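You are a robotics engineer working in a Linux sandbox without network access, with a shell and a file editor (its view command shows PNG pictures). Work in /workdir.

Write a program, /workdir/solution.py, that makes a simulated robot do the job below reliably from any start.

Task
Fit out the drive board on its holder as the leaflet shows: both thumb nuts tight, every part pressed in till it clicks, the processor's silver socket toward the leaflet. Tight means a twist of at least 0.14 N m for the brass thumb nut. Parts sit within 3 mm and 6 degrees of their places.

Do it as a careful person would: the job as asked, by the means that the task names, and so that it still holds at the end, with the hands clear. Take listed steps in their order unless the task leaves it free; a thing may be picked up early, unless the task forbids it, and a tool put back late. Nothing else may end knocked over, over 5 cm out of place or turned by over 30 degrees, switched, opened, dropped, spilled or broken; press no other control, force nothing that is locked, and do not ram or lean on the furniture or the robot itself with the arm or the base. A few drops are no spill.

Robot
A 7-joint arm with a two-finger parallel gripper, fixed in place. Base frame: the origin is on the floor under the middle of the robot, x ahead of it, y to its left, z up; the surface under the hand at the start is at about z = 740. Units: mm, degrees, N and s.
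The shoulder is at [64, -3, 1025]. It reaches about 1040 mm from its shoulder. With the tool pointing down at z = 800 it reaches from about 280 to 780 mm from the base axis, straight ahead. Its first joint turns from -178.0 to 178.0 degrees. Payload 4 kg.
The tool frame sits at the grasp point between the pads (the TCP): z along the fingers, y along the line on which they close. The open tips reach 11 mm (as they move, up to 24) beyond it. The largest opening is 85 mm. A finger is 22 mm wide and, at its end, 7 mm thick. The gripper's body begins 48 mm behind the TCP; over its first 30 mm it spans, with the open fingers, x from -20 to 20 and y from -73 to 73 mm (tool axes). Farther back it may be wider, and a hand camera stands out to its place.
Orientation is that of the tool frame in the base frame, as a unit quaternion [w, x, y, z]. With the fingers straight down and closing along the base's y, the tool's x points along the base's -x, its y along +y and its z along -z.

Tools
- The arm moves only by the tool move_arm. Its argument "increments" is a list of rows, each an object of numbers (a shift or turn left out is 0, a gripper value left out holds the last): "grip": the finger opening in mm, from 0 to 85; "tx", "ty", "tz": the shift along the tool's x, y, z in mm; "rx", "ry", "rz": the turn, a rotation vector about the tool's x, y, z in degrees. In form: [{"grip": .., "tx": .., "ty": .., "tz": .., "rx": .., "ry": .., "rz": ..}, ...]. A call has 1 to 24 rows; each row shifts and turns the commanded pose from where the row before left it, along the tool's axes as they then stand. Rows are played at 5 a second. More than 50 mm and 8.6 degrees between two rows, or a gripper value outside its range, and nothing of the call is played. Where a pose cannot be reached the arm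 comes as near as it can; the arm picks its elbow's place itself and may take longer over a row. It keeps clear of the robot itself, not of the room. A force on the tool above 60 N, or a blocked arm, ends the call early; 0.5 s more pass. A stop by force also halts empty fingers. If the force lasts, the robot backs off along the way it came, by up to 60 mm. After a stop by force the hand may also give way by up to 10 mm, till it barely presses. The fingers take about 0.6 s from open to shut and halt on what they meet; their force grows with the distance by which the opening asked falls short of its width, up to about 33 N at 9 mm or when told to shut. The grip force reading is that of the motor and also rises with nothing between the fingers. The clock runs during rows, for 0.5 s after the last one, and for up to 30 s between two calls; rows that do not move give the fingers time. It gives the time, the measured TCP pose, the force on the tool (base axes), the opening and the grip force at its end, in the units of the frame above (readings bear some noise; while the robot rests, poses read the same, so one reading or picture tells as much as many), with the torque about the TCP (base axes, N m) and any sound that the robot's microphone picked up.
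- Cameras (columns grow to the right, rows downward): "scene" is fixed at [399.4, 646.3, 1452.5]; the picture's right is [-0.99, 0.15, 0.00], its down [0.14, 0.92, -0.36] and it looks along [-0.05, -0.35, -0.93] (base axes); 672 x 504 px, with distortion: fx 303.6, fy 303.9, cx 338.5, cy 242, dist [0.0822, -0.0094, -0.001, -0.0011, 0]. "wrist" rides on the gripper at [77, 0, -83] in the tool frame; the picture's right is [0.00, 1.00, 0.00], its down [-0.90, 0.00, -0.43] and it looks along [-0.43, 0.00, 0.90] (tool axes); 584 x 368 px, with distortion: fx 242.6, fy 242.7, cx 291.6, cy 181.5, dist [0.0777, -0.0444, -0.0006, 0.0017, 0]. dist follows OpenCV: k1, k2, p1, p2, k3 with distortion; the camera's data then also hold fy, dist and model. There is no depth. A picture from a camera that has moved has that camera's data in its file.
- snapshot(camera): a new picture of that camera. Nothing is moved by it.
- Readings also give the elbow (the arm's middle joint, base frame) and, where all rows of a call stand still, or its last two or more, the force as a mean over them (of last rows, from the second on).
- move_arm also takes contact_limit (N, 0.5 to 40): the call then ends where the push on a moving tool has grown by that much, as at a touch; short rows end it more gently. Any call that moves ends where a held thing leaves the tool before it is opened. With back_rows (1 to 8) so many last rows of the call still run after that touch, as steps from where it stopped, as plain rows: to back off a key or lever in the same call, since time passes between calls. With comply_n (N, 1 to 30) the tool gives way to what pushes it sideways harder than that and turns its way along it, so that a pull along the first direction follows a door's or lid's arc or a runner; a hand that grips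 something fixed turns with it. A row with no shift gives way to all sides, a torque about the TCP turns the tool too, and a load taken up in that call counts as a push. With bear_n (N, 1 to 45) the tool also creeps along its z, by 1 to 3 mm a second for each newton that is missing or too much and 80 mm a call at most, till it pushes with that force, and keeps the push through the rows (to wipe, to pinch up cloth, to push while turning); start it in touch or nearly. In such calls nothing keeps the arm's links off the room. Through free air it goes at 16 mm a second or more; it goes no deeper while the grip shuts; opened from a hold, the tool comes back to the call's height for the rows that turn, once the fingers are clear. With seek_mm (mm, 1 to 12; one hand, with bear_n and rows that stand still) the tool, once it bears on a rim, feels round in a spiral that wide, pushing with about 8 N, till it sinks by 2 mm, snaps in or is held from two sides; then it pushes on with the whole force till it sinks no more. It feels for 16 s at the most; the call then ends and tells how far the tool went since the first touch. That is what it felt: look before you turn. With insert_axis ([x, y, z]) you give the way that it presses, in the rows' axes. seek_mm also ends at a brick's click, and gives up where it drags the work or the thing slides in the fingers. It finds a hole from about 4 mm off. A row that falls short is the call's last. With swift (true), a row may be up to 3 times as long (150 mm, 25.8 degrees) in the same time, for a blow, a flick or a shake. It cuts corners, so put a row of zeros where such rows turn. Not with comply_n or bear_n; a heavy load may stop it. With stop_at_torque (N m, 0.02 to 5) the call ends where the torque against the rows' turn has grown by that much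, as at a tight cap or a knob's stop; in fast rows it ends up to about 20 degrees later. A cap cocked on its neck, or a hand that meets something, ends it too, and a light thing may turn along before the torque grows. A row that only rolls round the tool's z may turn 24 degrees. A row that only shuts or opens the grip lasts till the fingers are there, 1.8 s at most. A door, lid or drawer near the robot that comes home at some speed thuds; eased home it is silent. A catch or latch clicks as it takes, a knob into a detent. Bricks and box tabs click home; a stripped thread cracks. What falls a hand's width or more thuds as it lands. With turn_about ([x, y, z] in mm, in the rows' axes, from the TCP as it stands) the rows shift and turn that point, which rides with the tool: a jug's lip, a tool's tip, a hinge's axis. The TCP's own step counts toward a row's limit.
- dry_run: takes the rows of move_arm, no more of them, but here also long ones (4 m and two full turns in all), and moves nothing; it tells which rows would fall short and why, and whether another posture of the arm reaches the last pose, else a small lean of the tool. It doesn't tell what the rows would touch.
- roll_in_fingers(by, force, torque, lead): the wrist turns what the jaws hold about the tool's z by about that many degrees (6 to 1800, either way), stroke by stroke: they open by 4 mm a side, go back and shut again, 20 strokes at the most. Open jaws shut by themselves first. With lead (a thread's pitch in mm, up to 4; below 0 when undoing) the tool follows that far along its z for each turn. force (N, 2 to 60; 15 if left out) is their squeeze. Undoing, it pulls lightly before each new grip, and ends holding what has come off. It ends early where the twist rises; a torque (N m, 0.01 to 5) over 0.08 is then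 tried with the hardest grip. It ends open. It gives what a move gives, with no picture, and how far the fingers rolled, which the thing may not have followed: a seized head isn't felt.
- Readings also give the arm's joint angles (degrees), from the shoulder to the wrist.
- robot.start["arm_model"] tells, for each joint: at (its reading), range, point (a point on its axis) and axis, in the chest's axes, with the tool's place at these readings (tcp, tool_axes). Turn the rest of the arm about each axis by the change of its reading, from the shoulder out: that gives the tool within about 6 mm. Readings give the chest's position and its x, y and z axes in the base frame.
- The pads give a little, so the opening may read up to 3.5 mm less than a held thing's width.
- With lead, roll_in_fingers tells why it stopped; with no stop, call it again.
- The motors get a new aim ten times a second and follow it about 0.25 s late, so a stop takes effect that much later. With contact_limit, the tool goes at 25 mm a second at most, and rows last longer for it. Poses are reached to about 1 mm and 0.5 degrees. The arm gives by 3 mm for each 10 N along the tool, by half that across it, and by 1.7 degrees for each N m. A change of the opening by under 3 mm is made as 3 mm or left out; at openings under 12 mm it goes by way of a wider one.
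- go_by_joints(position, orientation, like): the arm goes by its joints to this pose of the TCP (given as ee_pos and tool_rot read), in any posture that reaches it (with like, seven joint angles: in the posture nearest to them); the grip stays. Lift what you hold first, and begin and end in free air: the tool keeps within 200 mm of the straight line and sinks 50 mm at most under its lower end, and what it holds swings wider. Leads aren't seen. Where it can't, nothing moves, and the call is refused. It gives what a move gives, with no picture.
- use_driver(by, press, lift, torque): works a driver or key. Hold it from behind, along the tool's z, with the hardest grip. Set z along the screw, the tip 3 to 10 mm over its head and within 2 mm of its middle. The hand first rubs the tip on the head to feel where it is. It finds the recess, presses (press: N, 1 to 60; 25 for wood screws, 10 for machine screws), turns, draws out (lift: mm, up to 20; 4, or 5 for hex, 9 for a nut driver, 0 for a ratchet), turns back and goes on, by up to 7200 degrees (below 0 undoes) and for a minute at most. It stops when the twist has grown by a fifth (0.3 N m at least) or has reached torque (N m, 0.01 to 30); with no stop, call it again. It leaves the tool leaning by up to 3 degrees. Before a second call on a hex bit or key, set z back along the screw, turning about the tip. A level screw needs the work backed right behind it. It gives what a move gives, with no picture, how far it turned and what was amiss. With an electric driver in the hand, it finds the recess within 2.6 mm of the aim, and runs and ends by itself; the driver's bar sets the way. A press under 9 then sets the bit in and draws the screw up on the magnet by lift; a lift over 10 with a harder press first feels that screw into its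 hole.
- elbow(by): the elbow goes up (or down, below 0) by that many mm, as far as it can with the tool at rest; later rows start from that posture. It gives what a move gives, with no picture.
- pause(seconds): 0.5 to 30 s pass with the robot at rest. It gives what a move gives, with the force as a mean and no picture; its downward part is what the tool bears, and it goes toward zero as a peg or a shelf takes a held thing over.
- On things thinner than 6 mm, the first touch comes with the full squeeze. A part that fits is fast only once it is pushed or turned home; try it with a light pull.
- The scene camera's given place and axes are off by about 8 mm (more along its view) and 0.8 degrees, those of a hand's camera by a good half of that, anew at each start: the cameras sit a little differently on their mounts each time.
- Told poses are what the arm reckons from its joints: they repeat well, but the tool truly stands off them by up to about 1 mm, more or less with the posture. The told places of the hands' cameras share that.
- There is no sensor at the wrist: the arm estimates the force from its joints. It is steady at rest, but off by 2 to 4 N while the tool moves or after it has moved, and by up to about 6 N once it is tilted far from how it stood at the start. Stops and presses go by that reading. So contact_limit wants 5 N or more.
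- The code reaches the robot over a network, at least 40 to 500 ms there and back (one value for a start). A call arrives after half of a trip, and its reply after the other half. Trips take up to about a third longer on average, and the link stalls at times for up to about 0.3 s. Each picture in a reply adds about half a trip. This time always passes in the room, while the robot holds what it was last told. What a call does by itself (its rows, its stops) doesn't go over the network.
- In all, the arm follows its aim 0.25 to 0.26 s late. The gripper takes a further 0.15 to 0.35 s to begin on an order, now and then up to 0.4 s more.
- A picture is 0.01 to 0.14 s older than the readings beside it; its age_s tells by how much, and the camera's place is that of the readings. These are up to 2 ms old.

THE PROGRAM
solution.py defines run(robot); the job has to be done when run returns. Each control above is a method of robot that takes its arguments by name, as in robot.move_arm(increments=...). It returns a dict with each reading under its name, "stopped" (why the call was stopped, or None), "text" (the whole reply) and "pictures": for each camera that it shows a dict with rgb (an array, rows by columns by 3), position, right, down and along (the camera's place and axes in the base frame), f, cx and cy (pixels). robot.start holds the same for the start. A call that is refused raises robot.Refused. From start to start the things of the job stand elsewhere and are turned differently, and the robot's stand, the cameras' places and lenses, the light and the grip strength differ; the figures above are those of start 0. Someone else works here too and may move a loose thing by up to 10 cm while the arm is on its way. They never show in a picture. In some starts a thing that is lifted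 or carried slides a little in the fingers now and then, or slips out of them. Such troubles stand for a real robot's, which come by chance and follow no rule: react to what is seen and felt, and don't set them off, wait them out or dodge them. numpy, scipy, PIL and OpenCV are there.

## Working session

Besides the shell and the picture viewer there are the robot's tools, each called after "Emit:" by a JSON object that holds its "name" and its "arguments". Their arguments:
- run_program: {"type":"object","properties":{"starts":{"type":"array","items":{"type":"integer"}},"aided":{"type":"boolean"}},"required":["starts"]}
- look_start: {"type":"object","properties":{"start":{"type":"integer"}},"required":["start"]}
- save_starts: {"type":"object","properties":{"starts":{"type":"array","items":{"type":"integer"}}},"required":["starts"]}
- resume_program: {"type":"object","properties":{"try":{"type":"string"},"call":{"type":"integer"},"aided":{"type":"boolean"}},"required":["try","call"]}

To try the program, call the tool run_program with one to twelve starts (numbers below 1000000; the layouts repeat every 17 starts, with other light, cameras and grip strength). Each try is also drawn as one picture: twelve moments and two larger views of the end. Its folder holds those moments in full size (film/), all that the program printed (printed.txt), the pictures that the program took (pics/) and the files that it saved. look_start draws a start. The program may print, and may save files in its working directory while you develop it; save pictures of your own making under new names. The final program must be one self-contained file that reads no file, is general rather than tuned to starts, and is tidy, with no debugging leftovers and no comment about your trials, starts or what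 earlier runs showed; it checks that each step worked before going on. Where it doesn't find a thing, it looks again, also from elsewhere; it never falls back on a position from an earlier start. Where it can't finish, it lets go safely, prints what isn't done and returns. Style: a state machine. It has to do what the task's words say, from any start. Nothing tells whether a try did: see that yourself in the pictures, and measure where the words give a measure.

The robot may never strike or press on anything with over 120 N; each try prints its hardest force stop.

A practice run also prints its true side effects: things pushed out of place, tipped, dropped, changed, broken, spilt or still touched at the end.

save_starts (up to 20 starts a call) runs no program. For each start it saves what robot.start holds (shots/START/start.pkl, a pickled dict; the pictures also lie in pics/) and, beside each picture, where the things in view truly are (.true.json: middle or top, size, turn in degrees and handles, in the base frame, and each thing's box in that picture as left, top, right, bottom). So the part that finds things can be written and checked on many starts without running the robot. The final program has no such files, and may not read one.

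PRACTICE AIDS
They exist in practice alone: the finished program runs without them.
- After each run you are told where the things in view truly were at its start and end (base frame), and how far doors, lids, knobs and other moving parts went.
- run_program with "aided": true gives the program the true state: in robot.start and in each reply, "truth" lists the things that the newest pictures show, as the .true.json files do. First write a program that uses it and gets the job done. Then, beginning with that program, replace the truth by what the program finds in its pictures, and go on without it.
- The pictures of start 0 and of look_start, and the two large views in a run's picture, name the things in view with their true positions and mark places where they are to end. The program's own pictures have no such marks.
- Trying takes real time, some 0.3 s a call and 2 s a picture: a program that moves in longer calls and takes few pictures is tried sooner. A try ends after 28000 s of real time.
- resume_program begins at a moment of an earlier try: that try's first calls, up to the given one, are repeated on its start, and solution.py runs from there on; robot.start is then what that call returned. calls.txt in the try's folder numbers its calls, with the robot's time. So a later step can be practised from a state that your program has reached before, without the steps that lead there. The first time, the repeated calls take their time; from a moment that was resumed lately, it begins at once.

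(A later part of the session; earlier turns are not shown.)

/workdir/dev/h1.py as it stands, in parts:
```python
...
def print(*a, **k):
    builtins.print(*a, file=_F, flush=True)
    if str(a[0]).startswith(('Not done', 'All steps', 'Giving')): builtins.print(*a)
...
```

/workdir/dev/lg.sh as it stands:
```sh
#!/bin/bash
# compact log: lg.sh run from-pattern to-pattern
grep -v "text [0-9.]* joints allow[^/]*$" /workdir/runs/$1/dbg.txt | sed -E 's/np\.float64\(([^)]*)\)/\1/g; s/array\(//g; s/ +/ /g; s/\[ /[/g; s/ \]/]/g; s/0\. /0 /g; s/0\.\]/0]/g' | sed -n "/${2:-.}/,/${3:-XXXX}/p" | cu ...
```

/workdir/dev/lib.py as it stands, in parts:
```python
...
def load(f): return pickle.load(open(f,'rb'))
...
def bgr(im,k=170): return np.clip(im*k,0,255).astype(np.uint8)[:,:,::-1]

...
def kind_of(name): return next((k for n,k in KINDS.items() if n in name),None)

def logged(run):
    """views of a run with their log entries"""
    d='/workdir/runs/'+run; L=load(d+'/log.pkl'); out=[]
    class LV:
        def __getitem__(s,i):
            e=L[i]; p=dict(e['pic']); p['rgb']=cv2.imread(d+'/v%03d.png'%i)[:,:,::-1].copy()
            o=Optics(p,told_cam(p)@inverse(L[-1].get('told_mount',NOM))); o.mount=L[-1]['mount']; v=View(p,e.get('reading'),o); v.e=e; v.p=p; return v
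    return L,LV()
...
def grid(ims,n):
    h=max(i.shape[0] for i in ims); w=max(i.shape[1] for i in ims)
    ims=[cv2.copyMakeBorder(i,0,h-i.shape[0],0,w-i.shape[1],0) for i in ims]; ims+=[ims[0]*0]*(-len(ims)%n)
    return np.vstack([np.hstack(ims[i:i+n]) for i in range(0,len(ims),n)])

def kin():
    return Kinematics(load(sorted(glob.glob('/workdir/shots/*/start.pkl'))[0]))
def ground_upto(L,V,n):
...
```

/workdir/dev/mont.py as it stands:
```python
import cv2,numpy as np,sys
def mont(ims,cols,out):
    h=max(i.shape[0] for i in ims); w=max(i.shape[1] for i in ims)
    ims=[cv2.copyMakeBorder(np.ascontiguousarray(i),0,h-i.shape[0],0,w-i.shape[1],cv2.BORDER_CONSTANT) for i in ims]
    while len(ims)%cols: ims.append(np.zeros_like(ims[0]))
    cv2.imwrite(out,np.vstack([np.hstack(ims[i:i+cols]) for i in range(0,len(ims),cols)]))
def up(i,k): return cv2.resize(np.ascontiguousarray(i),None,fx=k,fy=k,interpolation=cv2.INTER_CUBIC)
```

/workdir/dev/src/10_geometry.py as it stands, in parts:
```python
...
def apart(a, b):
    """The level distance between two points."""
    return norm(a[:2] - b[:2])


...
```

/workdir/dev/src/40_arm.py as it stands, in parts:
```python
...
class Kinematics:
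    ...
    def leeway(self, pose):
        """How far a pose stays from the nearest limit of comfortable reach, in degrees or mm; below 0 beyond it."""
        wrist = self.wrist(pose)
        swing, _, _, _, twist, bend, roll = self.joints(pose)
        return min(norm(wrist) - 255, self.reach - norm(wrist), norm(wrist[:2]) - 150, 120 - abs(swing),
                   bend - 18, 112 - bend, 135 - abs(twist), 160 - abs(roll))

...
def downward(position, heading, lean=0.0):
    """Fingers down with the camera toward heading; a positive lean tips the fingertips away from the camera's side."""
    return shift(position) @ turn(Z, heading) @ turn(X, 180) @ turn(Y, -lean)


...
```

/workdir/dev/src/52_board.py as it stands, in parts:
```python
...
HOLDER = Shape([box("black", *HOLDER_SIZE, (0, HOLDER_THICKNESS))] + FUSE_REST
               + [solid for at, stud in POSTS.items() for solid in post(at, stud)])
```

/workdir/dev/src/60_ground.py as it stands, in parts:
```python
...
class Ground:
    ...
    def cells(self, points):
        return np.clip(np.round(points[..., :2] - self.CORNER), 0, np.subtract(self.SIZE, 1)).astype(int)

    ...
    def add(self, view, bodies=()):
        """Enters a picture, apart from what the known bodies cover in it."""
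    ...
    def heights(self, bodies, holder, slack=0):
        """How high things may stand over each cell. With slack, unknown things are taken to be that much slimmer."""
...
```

Emit:
{"name": "run_program", "arguments": {"starts": [80,103,141,108,185,119,122,100,180,107,194,169], "aided": true}}

```text
start 80: the program ran to its end; ended at 2208 s after 867 calls; force stops 0; side effects: none; picture: runs/058_start80/film.png
truly, at the start (base frame, mm): green drive board middle [535.0, 454.0, 754.0], turned -149.0 degrees; brass thumb nut middle [728.0, 368.0, 747.0], turned -94.0 degrees; brass thumb nut middle [494.0, 270.0, 747.0], turned -54.0 degrees; blue processor module middle [443.0, 186.0, 747.0], turned 54.0 degrees; red motor driver middle [661.0, 7.0, 747.0], turned 168.0 degrees; purple motor driver middle [510.0, 146.0, 747.0], turned 139.0 degrees; white motor driver middle [719.0, 274.0, 747.0], turned 155.0 degrees; orange relay middle [543.0, 10.0, 748.0], turned 15.0 degrees; round buzzer middle [724.0, 225.0, 749.0], turned 37.0 degrees; yellow fuse middle [784.0, 302.0, 742.0], turned 147.0 degrees; green terminal block middle [632.0, 68.0, 746.0], turned -98.0 degrees; green terminal block middle [705.0, 70.0, 746.0], turned 176.0 degrees; grey speed knob middle [460.0, -29.0, 748.0], turned -110.0 degrees
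truly, at the end (base frame, mm): green drive board middle [619.0, 195.0, 772.0], turned -90.0 degrees; brass thumb nut middle [569.0, 271.0, 767.0], turned 177.0 degrees; brass thumb nut middle [671.0, 119.0, 767.0], turned 42.0 degrees; blue processor module middle [622.0, 261.0, 769.0], turned -90.0 degrees; red motor driver middle [657.0, 239.0, 773.0], turned 91.0 degrees; purple motor driver middle [657.0, 199.0, 773.0], turned 90.0 degrees; white motor driver middle [657.0, 159.0, 773.0], turned 91.0 degrees; orange relay middle [618.0, 153.0, 773.0], turned -90.0 degrees; round buzzer middle [619.0, 225.0, 771.0], turned -91.0 degrees; yellow fuse middle [618.0, 123.0, 771.0], turned -90.0 degrees; green terminal block middle [575.0, 227.0, 773.0], turned -90.0 degrees; green terminal block middle [575.0, 191.0, 773.0], turned 90.0 degrees; grey speed knob middle [577.0, 153.0, 775.0], turned -5.0 degrees
truly, parts that move: flat brown box lid flap turns from 90 (shut) to 0 (open) degrees: 0 at the start, 0 to 0 on the way, 0 at the end
All steps are done.

start 103: the program ran to its end; ended at 1925 s after 849 calls; force stops 0; side effects: none; picture: runs/058_start103/film.png
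truly, at the start (base frame, mm): green drive board middle [473.0, 274.0, 754.0], turned -99.0 degrees; brass thumb nut middle [841.0, 381.0, 747.0], turned -128.0 degrees; brass thumb nut middle [658.0, 385.0, 747.0], turned -125.0 degrees; blue processor module middle [470.0, 136.0, 747.0], turned 13.0 degrees; red motor driver middle [750.0, 195.0, 747.0], turned -116.0 degrees; purple motor driver middle [842.0, 111.0, 747.0], turned 4.0 degrees; white motor driver middle [707.0, -84.0, 747.0], turned -45.0 degrees; orange relay middle [465.0, 67.0, 748.0], turned 35.0 degrees; round buzzer middle [500.0, 17.0, 749.0], turned 98.0 degrees; yellow fuse middle [815.0, 192.0, 742.0], turned -98.0 degrees; green terminal block middle [675.0, 35.0, 746.0], turned -142.0 degrees; green terminal block middle [634.0, -95.0, 746.0], turned -120.0 degrees; grey speed knob middle [554.0, 151.0, 748.0], turned 62.0 degrees
truly, at the end (base frame, mm): green drive board middle [669.0, 194.0, 772.0], turned -90.0 degrees; brass thumb nut middle [721.0, 119.0, 767.0], turned 15.0 degrees; brass thumb nut middle [619.0, 271.0, 767.0], turned 102.0 degrees; blue processor module middle [672.0, 260.0, 769.0], turned -90.0 degrees; red motor driver middle [707.0, 238.0, 773.0], turned 90.0 degrees; purple motor driver middle [707.0, 198.0, 773.0], turned 90.0 degrees; white motor driver middle [707.0, 158.0, 773.0], turned 91.0 degrees; orange relay middle [668.0, 152.0, 773.0], turned -90.0 degrees; round buzzer middle [669.0, 224.0, 771.0], turned 92.0 degrees; yellow fuse middle [668.0, 122.0, 771.0], turned -90.0 degrees; green terminal block middle [625.0, 226.0, 773.0], turned -89.0 degrees; green terminal block middle [625.0, 190.0, 773.0], turned 90.0 degrees; grey speed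 knob middle [627.0, 152.0, 775.0], turned 107.0 degrees
truly, parts that move: flat brown box lid flap turns from 90 (shut) to 0 (open) degrees: 0 at the start, 0 to 0 on the way, 0 at the end
All steps are done.

start 141: the program ran to its end; ended at 140 s after 68 calls; force stops 0; side effects: none; picture: runs/058_start141/film.png
truly, at the start (base frame, mm): green drive board middle [752.0, 486.0, 754.0], turned 30.0 degrees; brass thumb nut middle [462.0, 184.0, 747.0], turned 46.0 degrees; brass thumb nut middle [550.0, 116.0, 747.0], turned -68.0 degrees; blue processor module middle [475.0, 128.0, 747.0], turned -20.0 degrees; red motor driver middle [720.0, 248.0, 747.0], turned 178.0 degrees; purple motor driver middle [646.0, 11.0, 747.0], turned 152.0 degrees; white motor driver middle [514.0, 379.0, 747.0], turned 166.0 degrees; orange relay middle [519.0, 243.0, 748.0], turned 46.0 degrees; round buzzer middle [524.0, 66.0, 749.0], turned 73.0 degrees; yellow fuse middle [744.0, -34.0, 742.0], turned -166.0 degrees; green terminal block middle [745.0, 111.0, 746.0], turned 100.0 degrees; green terminal block middle [595.0, 66.0, 746.0], turned 34.0 degrees; grey speed knob middle [684.0, 74.0, 748.0], turned -32.0 degrees; small gripper middle [565.0, -105.0, 801.0], turned -90.0 degrees; wooden gripper stand middle [565.0, -105.0, 786.0], turned -90.0 degrees; servo controller middle [655.0, -105.0, 751.0], turned -90.0 degrees
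truly, at the end (base frame, mm): green drive board middle [846.0, 479.0, 754.0], turned 27.0 degrees; brass thumb nut middle [462.0, 184.0, 747.0], turned 46.0 degrees; brass thumb nut middle [550.0, 116.0, 747.0], turned -68.0 degrees; blue processor module middle [475.0, 128.0, 747.0], turned -20.0 degrees; red motor driver middle [720.0, 248.0, 747.0], turned 178.0 degrees; purple motor driver middle [646.0, 11.0, 747.0], turned 152.0 degrees; white motor driver middle [514.0, 379.0, 747.0], turned 166.0 degrees; orange relay middle [519.0, 243.0, 748.0], turned 46.0 degrees; round buzzer middle [524.0, 66.0, 749.0], turned 73.0 degrees; yellow fuse middle [744.0, -34.0, 742.0], turned -166.0 degrees; green terminal block middle [745.0, 111.0, 746.0], turned 100.0 degrees; green terminal block middle [595.0, 66.0, 746.0], turned 34.0 degrees; grey speed knob middle [684.0, 74.0, 748.0], turned -32.0 degrees
Giving up: there is no way to take the board
Not done: board, first thumb nut, second thumb nut, processor, red driver, purple driver, white driver, buzzer, relay, fuse, first terminal block, second terminal block, knob

start 108: the program ran to its end; ended at 2187 s after 833 calls; force stops 0; side effects: none; picture: runs/058_start108/film.png
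truly, at the start (base frame, mm): green drive board middle [497.0, 309.0, 754.0], turned 153.0 degrees; brass thumb nut middle [485.0, 129.0, 747.0], turned -67.0 degrees; brass thumb nut middle [749.0, 29.0, 747.0], turned 113.0 degrees; blue processor module middle [537.0, -126.0, 747.0], turned 20.0 degrees; red motor driver middle [617.0, -78.0, 747.0], turned -171.0 degrees; purple motor driver middle [744.0, -48.0, 747.0], turned 145.0 degrees; white motor driver middle [594.0, -173.0, 747.0], turned 171.0 degrees; orange relay middle [373.0, -124.0, 748.0], turned 100.0 degrees; round buzzer middle [637.0, 222.0, 749.0], turned 173.0 degrees; yellow fuse middle [725.0, 209.0, 742.0], turned 58.0 degrees; green terminal block middle [681.0, 236.0, 746.0], turned 107.0 degrees; green terminal block middle [468.0, 9.0, 746.0], turned -92.0 degrees; grey speed knob middle [607.0, -123.0, 748.0], turned -150.0 degrees; small gripper middle [515.0, -255.0, 801.0], turned -90.0 degrees; wooden gripper stand middle [515.0, -255.0, 786.0], turned -90.0 degrees; wrist servo middle [504.0, -345.0, 772.0], turned -90.0 degrees
truly, at the end (base frame, mm): green drive board middle [569.0, 95.0, 772.0], turned -90.0 degrees; brass thumb nut middle [621.0, 19.0, 767.0], turned 33.0 degrees; brass thumb nut middle [519.0, 171.0, 767.0], turned -82.0 degrees; blue processor module middle [572.0, 161.0, 769.0], turned -90.0 degrees; red motor driver middle [607.0, 139.0, 773.0], turned 90.0 degrees; purple motor driver middle [607.0, 99.0, 773.0], turned -90.0 degrees; white motor driver middle [607.0, 59.0, 773.0], turned 90.0 degrees; orange relay middle [568.0, 53.0, 773.0], turned -90.0 degrees; round buzzer middle [569.0, 125.0, 771.0], turned 90.0 degrees; yellow fuse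 middle [568.0, 23.0, 771.0], turned -90.0 degrees; green terminal block middle [525.0, 91.0, 773.0], turned -91.0 degrees; green terminal block middle [525.0, 127.0, 773.0], turned -90.0 degrees; grey speed knob middle [527.0, 53.0, 775.0], turned -104.0 degrees
truly, parts that move: flat brown box lid flap turns from 90 (shut) to 0 (open) degrees: 0 at the start, 0 to 0 on the way, 0 at the end; flat brown box right lid wing turns from 90 (shut) to 0 (open) degrees: 0 at the start, 0 to 0 on the way, 0 at the end; flat brown box lid turns from 90 (shut) to 0 (open) degrees: 0 at the start, 0 to 0 on the way, 0 at the end
All steps are done.

start 185: the program ran to its end; ended at 1968 s after 859 calls; force stops 0; side effects: none; picture: runs/058_start185/film.png
truly, at the start (base frame, mm): green drive board middle [467.0, 613.0, 754.0], turned -109.0 degrees; brass thumb nut middle [684.0, 214.0, 747.0], turned -158.0 degrees; brass thumb nut middle [639.0, 564.0, 747.0], turned 31.0 degrees; blue processor module middle [517.0, 166.0, 747.0], turned -165.0 degrees; red motor driver middle [410.0, 266.0, 747.0], turned -126.0 degrees; purple motor driver middle [394.0, 180.0, 747.0], turned 164.0 degrees; white motor driver middle [666.0, 268.0, 747.0], turned -86.0 degrees; orange relay middle [413.0, 439.0, 748.0], turned -79.0 degrees; round buzzer middle [488.0, 234.0, 749.0], turned -58.0 degrees; yellow fuse middle [425.0, 328.0, 742.0], turned -179.0 degrees; green terminal block middle [417.0, 382.0, 746.0], turned -162.0 degrees; green terminal block middle [711.0, 150.0, 746.0], turned 94.0 degrees; grey speed knob middle [635.0, 190.0, 748.0], turned -160.0 degrees; small gripper middle [515.0, 45.0, 801.0], turned -90.0 degrees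; wooden gripper stand middle [515.0, 45.0, 786.0], turned -90.0 degrees; grey fuse stand middle [690.0, 320.0, 744.0], turned -90.0 degrees
truly, at the end (base frame, mm): green drive board middle [570.0, 395.0, 772.0], turned -90.0 degrees; brass thumb nut middle [519.0, 471.0, 767.0], turned 103.0 degrees; brass thumb nut middle [621.0, 319.0, 767.0], turned -91.0 degrees; blue processor module middle [572.0, 461.0, 769.0], turned -90.0 degrees; red motor driver middle [608.0, 439.0, 773.0], turned 91.0 degrees; purple motor driver middle [608.0, 399.0, 773.0], turned -89.0 degrees; white motor driver middle [608.0, 359.0, 773.0], turned -89.0 degrees; orange relay middle [569.0, 353.0, 773.0], turned -90.0 degrees; yellow fuse middle [569.0, 323.0, 771.0], turned -90.0 degrees; green terminal block middle [526.0, 426.0, 773.0], turned 91.0 degrees; green terminal block middle [526.0, 390.0, 773.0], turned -90.0 degrees; grey speed knob middle [528.0, 352.0, 775.0], turned -175.0 degrees; small gripper middle [515.0, 45.0, 801.0], turned -90.0 degrees; wooden gripper stand middle [515.0, 45.0, 786.0], turned -90.0 degrees; grey fuse stand middle [690.0, 320.0, 744.0], turned -90.0 degrees; servo controller middle [605.0, 45.0, 751.0], turned -90.0 degrees
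All steps are done.

start 119: the program ran to its end; ended at 2324 s after 944 calls; force stops 0; side effects: none; picture: runs/058_start119/film.png
truly, at the start (base frame, mm): green drive board middle [566.0, 505.0, 754.0], turned -119.0 degrees; brass thumb nut middle [700.0, 376.0, 747.0], turned 135.0 degrees; brass thumb nut middle [422.0, 102.0, 747.0], turned -146.0 degrees; blue processor module middle [446.0, 322.0, 747.0], turned -7.0 degrees; red motor driver middle [600.0, -82.0, 747.0], turned 89.0 degrees; purple motor driver middle [343.0, 4.0, 747.0], turned 10.0 degrees; white motor driver middle [767.0, -50.0, 747.0], turned 148.0 degrees; orange relay middle [435.0, 178.0, 748.0], turned 92.0 degrees; round buzzer middle [645.0, 256.0, 749.0], turned 141.0 degrees; yellow fuse middle [604.0, 44.0, 742.0], turned 67.0 degrees; green terminal block middle [579.0, 333.0, 746.0], turned -114.0 degrees; green terminal block middle [521.0, 21.0, 746.0], turned 51.0 degrees; grey speed knob middle [639.0, -82.0, 748.0], turned 28.0 degrees; small gripper middle [515.0, -155.0, 801.0], turned -90.0 degrees; wooden gripper stand middle [515.0, -155.0, 786.0], turned -90.0 degrees; servo controller middle [605.0, -155.0, 751.0], turned -90.0 degrees
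truly, at the end (base frame, mm): green drive board middle [569.0, 195.0, 772.0], turned -90.0 degrees; brass thumb nut middle [519.0, 271.0, 767.0], turned 38.0 degrees; brass thumb nut middle [621.0, 119.0, 767.0], turned -49.0 degrees; blue processor module middle [572.0, 261.0, 769.0], turned -90.0 degrees; red motor driver middle [607.0, 239.0, 773.0], turned 90.0 degrees; purple motor driver middle [607.0, 199.0, 773.0], turned 91.0 degrees; white motor driver middle [607.0, 159.0, 773.0], turned 90.0 degrees; orange relay middle [568.0, 153.0, 773.0], turned 90.0 degrees; round buzzer middle [569.0, 225.0, 771.0], turned -90.0 degrees; yellow fuse middle [568.0, 123.0, 772.0], turned -91.0 degrees; green terminal block middle [525.0, 227.0, 773.0], turned 91.0 degrees; green terminal block middle [525.0, 191.0, 773.0], turned 90.0 degrees; grey speed knob middle [527.0, 153.0, 775.0], turned -78.0 degrees; grey fuse stand middle [690.0, 120.0, 744.0], turned -90.0 degrees
truly, parts that move: flat brown box lid flap turns from 90 (shut) to 0 (open) degrees: 0 at the start, 0 to 0 on the way, 0 at the end
All steps are done.

start 122: the program ran to its end; ended at 2195 s after 840 calls; force stops 0; side effects: none; picture: runs/058_start122/film.png
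truly, at the start (base frame, mm): green drive board middle [738.0, 369.0, 754.0], turned 51.0 degrees; brass thumb nut middle [829.0, -62.0, 747.0], turned 134.0 degrees; brass thumb nut middle [510.0, 157.0, 747.0], turned -115.0 degrees; blue processor module middle [505.0, 22.0, 747.0], turned -99.0 degrees; red motor driver middle [760.0, -39.0, 747.0], turned 106.0 degrees; purple motor driver middle [755.0, 228.0, 747.0], turned 111.0 degrees; white motor driver middle [577.0, -73.0, 747.0], turned 154.0 degrees; orange relay middle [651.0, -112.0, 748.0], turned -95.0 degrees; round buzzer middle [540.0, 108.0, 749.0], turned 31.0 degrees; yellow fuse middle [771.0, 133.0, 742.0], turned 108.0 degrees; green terminal block middle [604.0, -159.0, 746.0], turned 103.0 degrees; green terminal block middle [519.0, -124.0, 746.0], turned 54.0 degrees; grey speed knob middle [465.0, -54.0, 748.0], turned 88.0 degrees; small gripper middle [615.0, -255.0, 801.0], turned -90.0 degrees; wooden gripper stand middle [615.0, -255.0, 786.0], turned -90.0 degrees; wrist servo middle [604.0, -345.0, 772.0], turned -90.0 degrees
truly, at the end (base frame, mm): green drive board middle [670.0, 96.0, 772.0], turned -90.0 degrees; brass thumb nut middle [721.0, 19.0, 767.0], turned -9.0 degrees; brass thumb nut middle [619.0, 171.0, 767.0], turned -128.0 degrees; blue processor module middle [673.0, 162.0, 769.0], turned -90.0 degrees; red motor driver middle [708.0, 140.0, 773.0], turned 90.0 degrees; purple motor driver middle [708.0, 100.0, 773.0], turned -90.0 degrees; white motor driver middle [708.0, 60.0, 773.0], turned 90.0 degrees; orange relay middle [668.0, 54.0, 773.0], turned -90.0 degrees; round buzzer middle [670.0, 126.0, 771.0], turned -87.0 degrees; yellow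 fuse middle [668.0, 24.0, 772.0], turned -91.0 degrees; green terminal block middle [626.0, 92.0, 773.0], turned 90.0 degrees; green terminal block middle [626.0, 128.0, 773.0], turned -90.0 degrees; grey speed knob middle [628.0, 54.0, 775.0], turned 178.0 degrees
truly, parts that move: flat brown box lid flap turns from 90 (shut) to 0 (open) degrees: 0 at the start, 0 to 0 on the way, 0 at the end; flat brown box right lid wing turns from 90 (shut) to 0 (open) degrees: 0 at the start, 0 to 0 on the way, 0 at the end; flat brown box lid turns from 90 (shut) to 0 (open) degrees: 0 at the start, 0 to 0 on the way, 0 at the end
All steps are done.

start 100: the program ran to its end; ended at 1981 s after 844 calls; force stops 0; side effects: none; picture: runs/058_start100/film.png
truly, at the start (base frame, mm): green drive board middle [467.0, 613.0, 754.0], turned -109.0 degrees; brass thumb nut middle [684.0, 214.0, 747.0], turned -158.0 degrees; brass thumb nut middle [639.0, 564.0, 747.0], turned 31.0 degrees; blue processor module middle [517.0, 166.0, 747.0], turned -165.0 degrees; red motor driver middle [410.0, 266.0, 747.0], turned -126.0 degrees; purple motor driver middle [394.0, 180.0, 747.0], turned 164.0 degrees; white motor driver middle [666.0, 268.0, 747.0], turned -86.0 degrees; orange relay middle [413.0, 439.0, 748.0], turned -79.0 degrees; round buzzer middle [488.0, 234.0, 749.0], turned -58.0 degrees; yellow fuse middle [425.0, 328.0, 742.0], turned -179.0 degrees; green terminal block middle [417.0, 382.0, 746.0], turned -162.0 degrees; green terminal block middle [711.0, 150.0, 746.0], turned 94.0 degrees; grey speed knob middle [635.0, 190.0, 748.0], turned -160.0 degrees; small gripper middle [515.0, 45.0, 801.0], turned -90.0 degrees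; wrist servo middle [504.0, -45.0, 772.0], turned -90.0 degrees; wooden gripper stand middle [515.0, 45.0, 786.0], turned -90.0 degrees
truly, at the end (base frame, mm): green drive board middle [569.0, 396.0, 772.0], turned -90.0 degrees; brass thumb nut middle [519.0, 471.0, 767.0], turned 109.0 degrees; brass thumb nut middle [621.0, 319.0, 767.0], turned 94.0 degrees; blue processor module middle [572.0, 462.0, 769.0], turned -90.0 degrees; red motor driver middle [607.0, 440.0, 773.0], turned 90.0 degrees; white motor driver middle [607.0, 360.0, 773.0], turned -90.0 degrees; orange relay middle [568.0, 354.0, 773.0], turned -90.0 degrees; yellow fuse middle [568.0, 324.0, 772.0], turned -90.0 degrees; green terminal block middle [525.0, 428.0, 773.0], turned 90.0 degrees; green terminal block middle [525.0, 392.0, 773.0], turned -90.0 degrees; grey speed knob middle [527.0, 354.0, 775.0], turned -176.0 degrees; small gripper middle [515.0, 45.0, 801.0], turned -90.0 degrees; wooden gripper stand middle [515.0, 45.0, 786.0], turned -90.0 degrees; grey fuse stand middle [690.0, 320.0, 744.0], turned -90.0 degrees; servo controller middle [605.0, 45.0, 751.0], turned -90.0 degrees; wrist servo middle [504.0, -45.0, 772.0], turned -90.0 degrees
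All steps are done.

start 180: the program ran to its end; ended at 2878 s after 1203 calls; force stops 0; side effects: none; picture: runs/058_start180/film.png
truly, at the start (base frame, mm): green drive board middle [421.0, 303.0, 754.0], turned -13.0 degrees; brass thumb nut middle [669.0, 384.0, 747.0], turned -47.0 degrees; brass thumb nut middle [521.0, 54.0, 747.0], turned -178.0 degrees; blue processor module middle [662.0, 9.0, 747.0], turned 61.0 degrees; red motor driver middle [755.0, 176.0, 747.0], turned -49.0 degrees; purple motor driver middle [418.0, 105.0, 747.0], turned 111.0 degrees; white motor driver middle [713.0, 230.0, 747.0], turned 7.0 degrees; orange relay middle [510.0, 126.0, 748.0], turned -105.0 degrees; round buzzer middle [622.0, 285.0, 749.0], turned 150.0 degrees; yellow fuse middle [590.0, -96.0, 742.0], turned 8.0 degrees; green terminal block middle [786.0, 260.0, 746.0], turned 66.0 degrees; green terminal block middle [569.0, -8.0, 746.0], turned 90.0 degrees; grey speed knob middle [659.0, 336.0, 748.0], turned 50.0 degrees; grey fuse stand middle [740.0, 70.0, 744.0], turned -90.0 degrees; small gripper middle [565.0, -205.0, 801.0], turned -90.0 degrees; wooden gripper stand middle [565.0, -205.0, 786.0], turned -90.0 degrees
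truly, at the end (base frame, mm): green drive board middle [619.0, 145.0, 772.0], turned -90.0 degrees; brass thumb nut middle [671.0, 69.0, 767.0], turned -66.0 degrees; brass thumb nut middle [569.0, 221.0, 767.0], turned 166.0 degrees; blue processor module middle [622.0, 211.0, 769.0], turned -90.0 degrees; red motor driver middle [657.0, 189.0, 773.0], turned 90.0 degrees; purple motor driver middle [657.0, 149.0, 773.0], turned 90.0 degrees; white motor driver middle [657.0, 109.0, 773.0], turned -90.0 degrees; orange relay middle [618.0, 103.0, 773.0], turned 90.0 degrees; round buzzer middle [619.0, 175.0, 771.0], turned 90.0 degrees; yellow fuse middle [618.0, 73.0, 772.0], turned -90.0 degrees; green terminal block middle [575.0, 141.0, 773.0], turned 90.0 degrees; green terminal block middle [575.0, 177.0, 773.0], turned -89.0 degrees; grey speed knob middle [577.0, 103.0, 775.0], turned 95.0 degrees
truly, parts that move: flat brown box lid flap turns from 90 (shut) to 0 (open) degrees: 0 at the start, 0 to 0 on the way, 0 at the end; flat brown box right lid wing turns from 90 (shut) to 0 (open) degrees: 0 at the start, 0 to 0 on the way, 0 at the end
All steps are done.

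start 107: the program ran to its end; ended at 2228 s after 873 calls; force stops 0; side effects: none; picture: runs/058_start107/film.png
truly, at the start (base frame, mm): green drive board middle [752.0, 486.0, 754.0], turned 30.0 degrees; brass thumb nut middle [462.0, 184.0, 747.0], turned 46.0 degrees; brass thumb nut middle [550.0, 116.0, 747.0], turned -68.0 degrees; blue processor module middle [475.0, 128.0, 747.0], turned -20.0 degrees; red motor driver middle [720.0, 248.0, 747.0], turned 178.0 degrees; purple motor driver middle [646.0, 11.0, 747.0], turned 152.0 degrees; white motor driver middle [514.0, 379.0, 747.0], turned 166.0 degrees; orange relay middle [519.0, 243.0, 748.0], turned 46.0 degrees; round buzzer middle [524.0, 66.0, 749.0], turned 73.0 degrees; yellow fuse middle [744.0, -34.0, 742.0], turned -166.0 degrees; green terminal block middle [745.0, 111.0, 746.0], turned 100.0 degrees; green terminal block middle [595.0, 66.0, 746.0], turned 34.0 degrees; grey speed knob middle [684.0, 74.0, 748.0], turned -32.0 degrees
truly, at the end (base frame, mm): green drive board middle [619.0, 245.0, 772.0], turned -90.0 degrees; brass thumb nut middle [569.0, 321.0, 767.0], turned -42.0 degrees; brass thumb nut middle [671.0, 169.0, 767.0], turned 26.0 degrees; blue processor module middle [622.0, 311.0, 769.0], turned -90.0 degrees; red motor driver middle [657.0, 289.0, 773.0], turned 90.0 degrees; purple motor driver middle [657.0, 249.0, 773.0], turned 90.0 degrees; white motor driver middle [657.0, 209.0, 773.0], turned 91.0 degrees; orange relay middle [618.0, 203.0, 773.0], turned -90.0 degrees; round buzzer middle [619.0, 275.0, 771.0], turned 89.0 degrees; yellow fuse middle [618.0, 173.0, 771.0], turned -90.0 degrees; green terminal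 block middle [575.0, 241.0, 773.0], turned 90.0 degrees; green terminal block middle [575.0, 277.0, 773.0], turned -89.0 degrees; grey speed knob middle [577.0, 203.0, 775.0], turned -77.0 degrees
All steps are done.

start 194: the program ran to its end; ended at 2143 s after 858 calls; force stops 0; side effects: none; picture: runs/058_start194/film.png
truly, at the start (base frame, mm): green drive board middle [530.0, 345.0, 754.0], turned -40.0 degrees; brass thumb nut middle [672.0, 322.0, 747.0], turned -98.0 degrees; brass thumb nut middle [648.0, -93.0, 747.0], turned -34.0 degrees; blue processor module middle [476.0, -54.0, 747.0], turned -1.0 degrees; red motor driver middle [526.0, -50.0, 747.0], turned -11.0 degrees; purple motor driver middle [409.0, 90.0, 747.0], turned 67.0 degrees; white motor driver middle [359.0, -96.0, 747.0], turned -120.0 degrees; orange relay middle [677.0, 82.0, 748.0], turned -124.0 degrees; round buzzer middle [562.0, -190.0, 749.0], turned -167.0 degrees; yellow fuse middle [603.0, -173.0, 742.0], turned -145.0 degrees; green terminal block middle [741.0, -88.0, 746.0], turned 56.0 degrees; green terminal block middle [367.0, -26.0, 746.0], turned 51.0 degrees; grey speed knob middle [418.0, 142.0, 748.0], turned 65.0 degrees; small gripper middle [515.0, -255.0, 801.0], turned -90.0 degrees; wooden gripper stand middle [515.0, -255.0, 786.0], turned -90.0 degrees; wrist servo middle [504.0, -345.0, 772.0], turned -90.0 degrees
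truly, at the end (base frame, mm): green drive board middle [569.0, 95.0, 772.0], turned -90.0 degrees; brass thumb nut middle [621.0, 19.0, 767.0], turned -15.0 degrees; brass thumb nut middle [519.0, 171.0, 767.0], turned -122.0 degrees; blue processor module middle [572.0, 161.0, 769.0], turned -90.0 degrees; red motor driver middle [607.0, 139.0, 773.0], turned 91.0 degrees; purple motor driver middle [607.0, 99.0, 773.0], turned 90.0 degrees; white motor driver middle [607.0, 59.0, 773.0], turned 90.0 degrees; orange relay middle [568.0, 53.0, 773.0], turned -90.0 degrees; round buzzer middle [569.0, 125.0, 771.0], turned 91.0 degrees; yellow fuse middle [568.0, 23.0, 772.0], turned -90.0 degrees; green terminal block middle [525.0, 91.0, 773.0], turned 90.0 degrees; green terminal block middle [525.0, 127.0, 773.0], turned -90.0 degrees; grey speed knob middle [527.0, 53.0, 775.0], turned 111.0 degrees
truly, parts that move: flat brown box lid flap turns from 90 (shut) to 0 (open) degrees: 0 at the start, 0 to 0 on the way, 0 at the end; flat brown box right lid wing turns from 90 (shut) to 0 (open) degrees: 0 at the start, 0 to 0 on the way, 0 at the end; flat brown box lid turns from 90 (shut) to 0 (open) degrees: 0 at the start, 0 to 0 on the way, 0 at the end; flat brown box left lid wing turns from 90 (shut) to 0 (open) degrees: 0 at the start, 0 to 0 on the way, 0 at the end
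All steps are done.

start 169: the program ran to its end; ended at 2582 s after 950 calls; force stops 0; side effects: none; picture: runs/058_start169/film.png
truly, at the start (base frame, mm): green drive board middle [490.0, 375.0, 754.0], turned 55.0 degrees; brass thumb nut middle [498.0, -90.0, 747.0], turned -107.0 degrees; brass thumb nut middle [468.0, 193.0, 747.0], turned -84.0 degrees; blue processor module middle [772.0, 5.0, 747.0], turned -102.0 degrees; red motor driver middle [546.0, 20.0, 747.0], turned -133.0 degrees; purple motor driver middle [667.0, -1.0, 747.0], turned 131.0 degrees; white motor driver middle [685.0, 369.0, 747.0], turned -55.0 degrees; orange relay middle [667.0, -89.0, 748.0], turned 149.0 degrees; round buzzer middle [742.0, -125.0, 749.0], turned 13.0 degrees; yellow fuse middle [755.0, 218.0, 742.0], turned -70.0 degrees; green terminal block middle [747.0, 146.0, 746.0], turned 83.0 degrees; green terminal block middle [580.0, -99.0, 746.0], turned -126.0 degrees; grey speed knob middle [594.0, -24.0, 748.0], turned -143.0 degrees; small gripper middle [565.0, -205.0, 801.0], turned -90.0 degrees; grey fuse stand middle [740.0, 70.0, 744.0], turned -90.0 degrees; wooden gripper stand middle [565.0, -205.0, 786.0], turned -90.0 degrees
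truly, at the end (base frame, mm): green drive board middle [619.0, 145.0, 772.0], turned -90.0 degrees; brass thumb nut middle [569.0, 221.0, 767.0], turned -84.0 degrees; brass thumb nut middle [671.0, 69.0, 767.0], turned 84.0 degrees; blue processor module middle [622.0, 211.0, 769.0], turned -90.0 degrees; red motor driver middle [657.0, 189.0, 773.0], turned 90.0 degrees; purple motor driver middle [657.0, 149.0, 773.0], turned 90.0 degrees; white motor driver middle [657.0, 109.0, 773.0], turned 90.0 degrees; orange relay middle [618.0, 103.0, 773.0], turned 90.0 degrees; round buzzer middle [619.0, 175.0, 771.0], turned -88.0 degrees; yellow fuse middle [618.0, 73.0, 772.0], turned -90.0 degrees; green terminal block middle [575.0, 177.0, 773.0], turned 91.0 degrees; green terminal block middle [575.0, 141.0, 773.0], turned 90.0 degrees; grey speed knob middle [577.0, 103.0, 775.0], turned -98.0 degrees
truly, parts that move: flat brown box lid flap turns from 90 (shut) to 0 (open) degrees: 0 at the start, 0 to 0 on the way, 0 at the end; flat brown box right lid wing turns from 90 (shut) to 0 (open) degrees: 0 at the start, 0 to 0 on the way, 0 at the end
All steps are done.
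```

```bash
cd /workdir/dev; W=170 ./lg.sh 058_start141; cat src/52_board.py | head -44; for s in 80 103 108 185 119 122 100 180 107 194 169; do echo "== $s: $(grep 'end t' ../runs/058_start$s/dbg.txt) $(grep 'holder \[' ../runs/058_start$s/dbg.txt | sed -E 's/ +/ /g' | cut -d']' -f3-)"; grep "Interrupted" ../runs/058_start$s/dbg.txt | sed 's/row [0-9]*//' | sort | uniq -c | cut -c1-90; done
```

```text
[10 v0] survey board
[44 v9] measure_holder board
 holder [617.32 245.27 740.1] [-6.24 -3.33 -6.55] [78.98 -0.04 -82.41] [0.01 -0.04 0.03]
[122] plan board: FIT c16 w30 lean -25>-25 from [749.38 486.38] to [617.32 245.27]
 v22 refit None flaw 0
Giving up: there is no way to take the board
elbows 12 [27.05 14.3 0.24] [53.2 24.9 0.65]
[132 v25] finish board
Not done: board, first thumb nut, second thumb nut, processor, red driver, purple driver, white driver, buzzer, relay, fuse, first terminal block, second terminal block, 
end t 139.7 cpu 13

def socket(width, length, height, slots, slot_width, slot_length):
    return [box("black", width, length, (0, height))] + [
        box("rubber", (x - slot_width / 2, x + slot_width / 2), slot_length, (height, height + 0.02)) for x in slots]


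def frame(width, length, height, wall):
    return ([box("green", width, (side * length / 2, side * (length / 2 - wall)), (0, height)) for side in (-1, 1)]
            + [box("green", (side * width / 2, side * (width / 2 - wall)), length - 2 * wall, (0, height)) for side in (-1, 1)])


DRIVER_SOCKET = socket(19.1, 24.3, 8.5, (-6.35, 6.35), 3.1, 20)
TERMINAL_SOCKET = frame(23.05, 13.05, 9, 2)
SOCKETS = {
    (-66, 2): socket(21.5, 41.4, 8.3, (-7.62, 7.62), 3.4, 38.3),
    (-44, 38): DRIVER_SOCKET,
    (-4, 38): DRIVER_SOCKET,
    (36, 38): DRIVER_SOCKET,
    (-30, 0): socket(13.9, 13.8, 7.9, (-3.8, 3.8), 3.2, 10.2),
    (42, -1): socket(16.5, 16.5, 8.05, (-5, 5), 3.3, 12.9),
    (72, -1): socket(9.45, 20.9, 9, (0,), 3.9, 16.9),
    (-32, -44): TERMINAL_SOCKET,
    (4, -44): TERMINAL_SOCKET,
    (42, -42): [box("steel", 11.7, 11.7, (0, 6.1)), box("white", 5.4, 4.1, (6.1, 16.3))],
}
BOARD_SIZE, BOARD_THICKNESS = np.array([170.0, 120.0]), 1.6
HEAT_SINK = box("steel", (-1, 15), 30, (0, 26))
BOARD = Shape([box("board", *BOARD_SIZE, (-BOARD_THICKNESS, 0)), HEAT_SINK]
              + [solid for at, solids in SOCKETS.items() for solid in shifted(solids, *at, 0)])

HOLDER_SIZE, HOLDER_THICKNESS, POST_TOP = np.array([191.7, 135.7]), 5.0, 18.0
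POSTS = {(-76, 51): 0, (0, 22): 0, (0, -22): 0, (76, 51): 13, (-76, -51): 13, (76, -51): 6}


def post(at, stud):
    return [disc("brass", 10.3, (HOLDER_THICKNESS, POST_TOP), at, 6, 30)] + (
        [disc("steel", 4.8, (POST_TOP, POST_TOP + stud), at, 8)] if stud else [])


FUSE_REST = shifted([box("stone", 30, 36, (0, 8.5)), box("rubber", 3, 16, (8.5, 8.52))], 75.2, 120.2, 0)
HOLDER = Shape([box("black", *HOLDER_SIZE, (0, HOLDER_THICKNESS))] + FUSE_REST
               + [solid for at, stud in POSTS.items() for solid in post(at, stud)])


== 80: end t 2207.7 cpu 161  [ 75.15 0.05 -79.69] [ 0.04 -0. -0.01]
== 103: end t 1924.7 cpu 158  [ 74.78 0.06 -78.99] [0. 0.02 0.03]
== 108: end t 2186.7 cpu 156  [ 76.89 0.08 -83.4 ] [-0. -0.01 0.04]
== 185: end t 1968.3 cpu 166  [ 78.62 -0.05 -82.44] [ 0.01 0.01 -0.01]
== 119: end t 2323.5 cpu 216  [ 76.84 -0.02 -83.39] [ 0.02 -0. 0.03]
      1 Interrupted: the fingers did not close on the red driver
== 122: end t 2194.8 cpu 155  [ 76.87 0.07 -83.39] [ 0.03 -0.02 0.06]
== 100: end t 1981.2 cpu 153  [ 76.89 0.06 -83.36] [ 0.02 -0.05 -0.05]
== 180: end t 2877.4 cpu 326  [ 76.88 -0.04 -83.4 ] [ 0.01 -0.02 0.03]
      6 Interrupted: stopped in : the held thing left the tool; the commanded pose is now 
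      1 Interrupted: the fingers did not close on the fuse
      1 Interrupted: the fingers did not close on the processor
      1 Interrupted: the processor has slid in the fingers
== 107: end t 2228.0 cpu 193  [ 76.81 0.03 -83.32] [-0.02 -0.01 -0.03]
      1 Interrupted: the fingers did not close on the first terminal block
== 194: end t 2143.1 cpu 159  [ 76.93 0.07 -83.34] [-0.01 -0.04 0.13]
      1 Interrupted: the white driver has slid in the fingers
== 169: end t 2581.4 cpu 194  [ 76.92 -0.02 -83.38] [ 0.06 0.02 -0.03]
      3 Interrupted: stopped in : the held thing left the tool; the commanded pose is now 
      1 Interrupted: the second terminal block has slid in the fingers
```

```bash
cd /workdir/dev; cat > t43.py <<'E'
from lib import *
K=kin(); print(K.hand,K.upper,K.fore,K.shoulder)
for lean in (0,-20,-30,-40,-45,-50,-60,-70):
    ds=[d for d in range(150,1100,5) if K.leeway(downward((64+d,0,765),0,lean))>0]
    print(lean,ds[0],ds[-1],end='; ')
print()
for lean in (20,30,40,45):
    ds=[d for d in range(100,1100,5) if K.leeway(downward((64+d,0,765),0,lean))>0]
    print(lean,ds[0],ds[-1],end='; ')
print()
import json
D=[]
for s in range(17):
    T={}
    for f in glob.glob(f'/workdir/shots/{s}/pics/*.true.json'):
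        j=json.load(open(f)); j=j if isinstance(j,list) else j.get('things',j)
        for t in j: T[(t['name'],round(t.get('centre',t.get('middle'))[0]))]=t
    H=[t for t in T.values() if 'holder' in t['name']]
    for t in T.values():
        c=np.array(t.get('centre',t.get('middle')))
        if kind_of(t['name']) and c[2]<750 and 'stand' not in t['name'] or 'drive board' in t['name']: D.append((round(apart(c,K.shoulder)),s,t['name'],c[:2]))
D.sort(key=lambda d:d[0]); print(D[:5]); print(D[-10:])
E
python3 t43.py; for f in ../runs/0[345]*/dbg.txt; do grep -c "refit None" $f; done | sort | uniq -c
```

```text
309.5000161550884 420.78985253924554 314.4764856074298 [  60.    -0.1 1024.9]
0 330 720; -20 615 830; -30 745 875; -40 860 920; -45 905 940; -50 945 955;      85 0
      6 1
      1 11Traceback (most recent call last):
  File "/workdir/dev/t43.py", line 5, in <module>
    print(lean,ds[0],ds[-1],end='; ')
               ~~^^^
IndexError: list index out of range
```

```bash
cd /workdir/dev; cat > t44.py <<'E'
from lib import *
seen=set()
for d in sorted(glob.glob('/workdir/runs/0[45]*_start*/log.pkl')):
    run=d.split('/')[3]; s=int(run.split('start')[1])%17
    if s in seen: continue
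    try: L=load(d)
    except Exception: continue
    H=L[-1]['holder']
    T=[t for e in L for t in e['truth'] or [] if 'leaflet' in t['name']]
    if T and H is not None:
        seen.add(s); t=T[0]; print(s,(np.array(t['centre'])-H[:3,3]).round(),t['size'],t['yaw'],t['tilt'])
L,V=logged('058_start141'); n=len(L)-1
g=ground_upto(L,V,21); g.add(V[n]); H=L[n]['holder']
h=g.heights([(HOLDER,H)],H)
r,c=g.cells(np.array([780,400.]))
im=np.hstack([bgr(g.colours[r-250:r+250,c-250:c+250]),cv2.cvtColor(np.clip((h[r-250:r+250,c-250:c+250]-740)*1.6,0,255).astype(np.uint8),cv2.COLOR_GRAY2BGR)])
cv2.imwrite('/tmp/a.png',grid([im,cv2.imread('/workdir/runs/058_start141/v%03d.png'%n)],1))
E
python3 t44.py
```

```text
0 [300.  -2. 133.] [420.0, 193.0, 265.0] -87.0 0
2 [309.  -1. 133.] [420.0, 193.0, 265.0] -90.0 0
3 [301.  31. 133.] [420.0, 193.0, 265.0] -89.0 0
5 [306. -99. 133.] [420.0, 193.0, 265.0] -93.0 0
7 [313.   9. 133.] [420.0, 193.0, 265.0] -91.0 0
9 [300. -57. 133.] [420.0, 193.0, 265.0] -89.0 0
12 [306. -26. 133.] [420.0, 193.0, 265.0] -93.0 0
14 [306.  23. 133.] [420.0, 193.0, 265.0] -89.0 0
1 [309.  -1. 133.] [420.0, 193.0, 265.0] -90.0 0
4 [307. -55. 133.] [420.0, 193.0, 265.0] -90.0 0
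6 [315. -92. 133.] [420.0, 193.0, 265.0] -91.0 0
8 [310.  -1. 133.] [420.0, 193.0, 265.0] -90.0 0
10 [309.   1. 133.] [420.0, 193.0, 265.0] -90.0 0
11 [318.  68. 133.] [420.0, 193.0, 265.0] -90.0 0
13 [318. -62. 132.] [420.0, 193.0, 265.0] -91.0 0
15 [ 308. -650.  133.] [420.0, 193.0, 265.0] -90.0 0
16 [308.  -8. 133.] [420.0, 193.0, 265.0] -92.0 0
```

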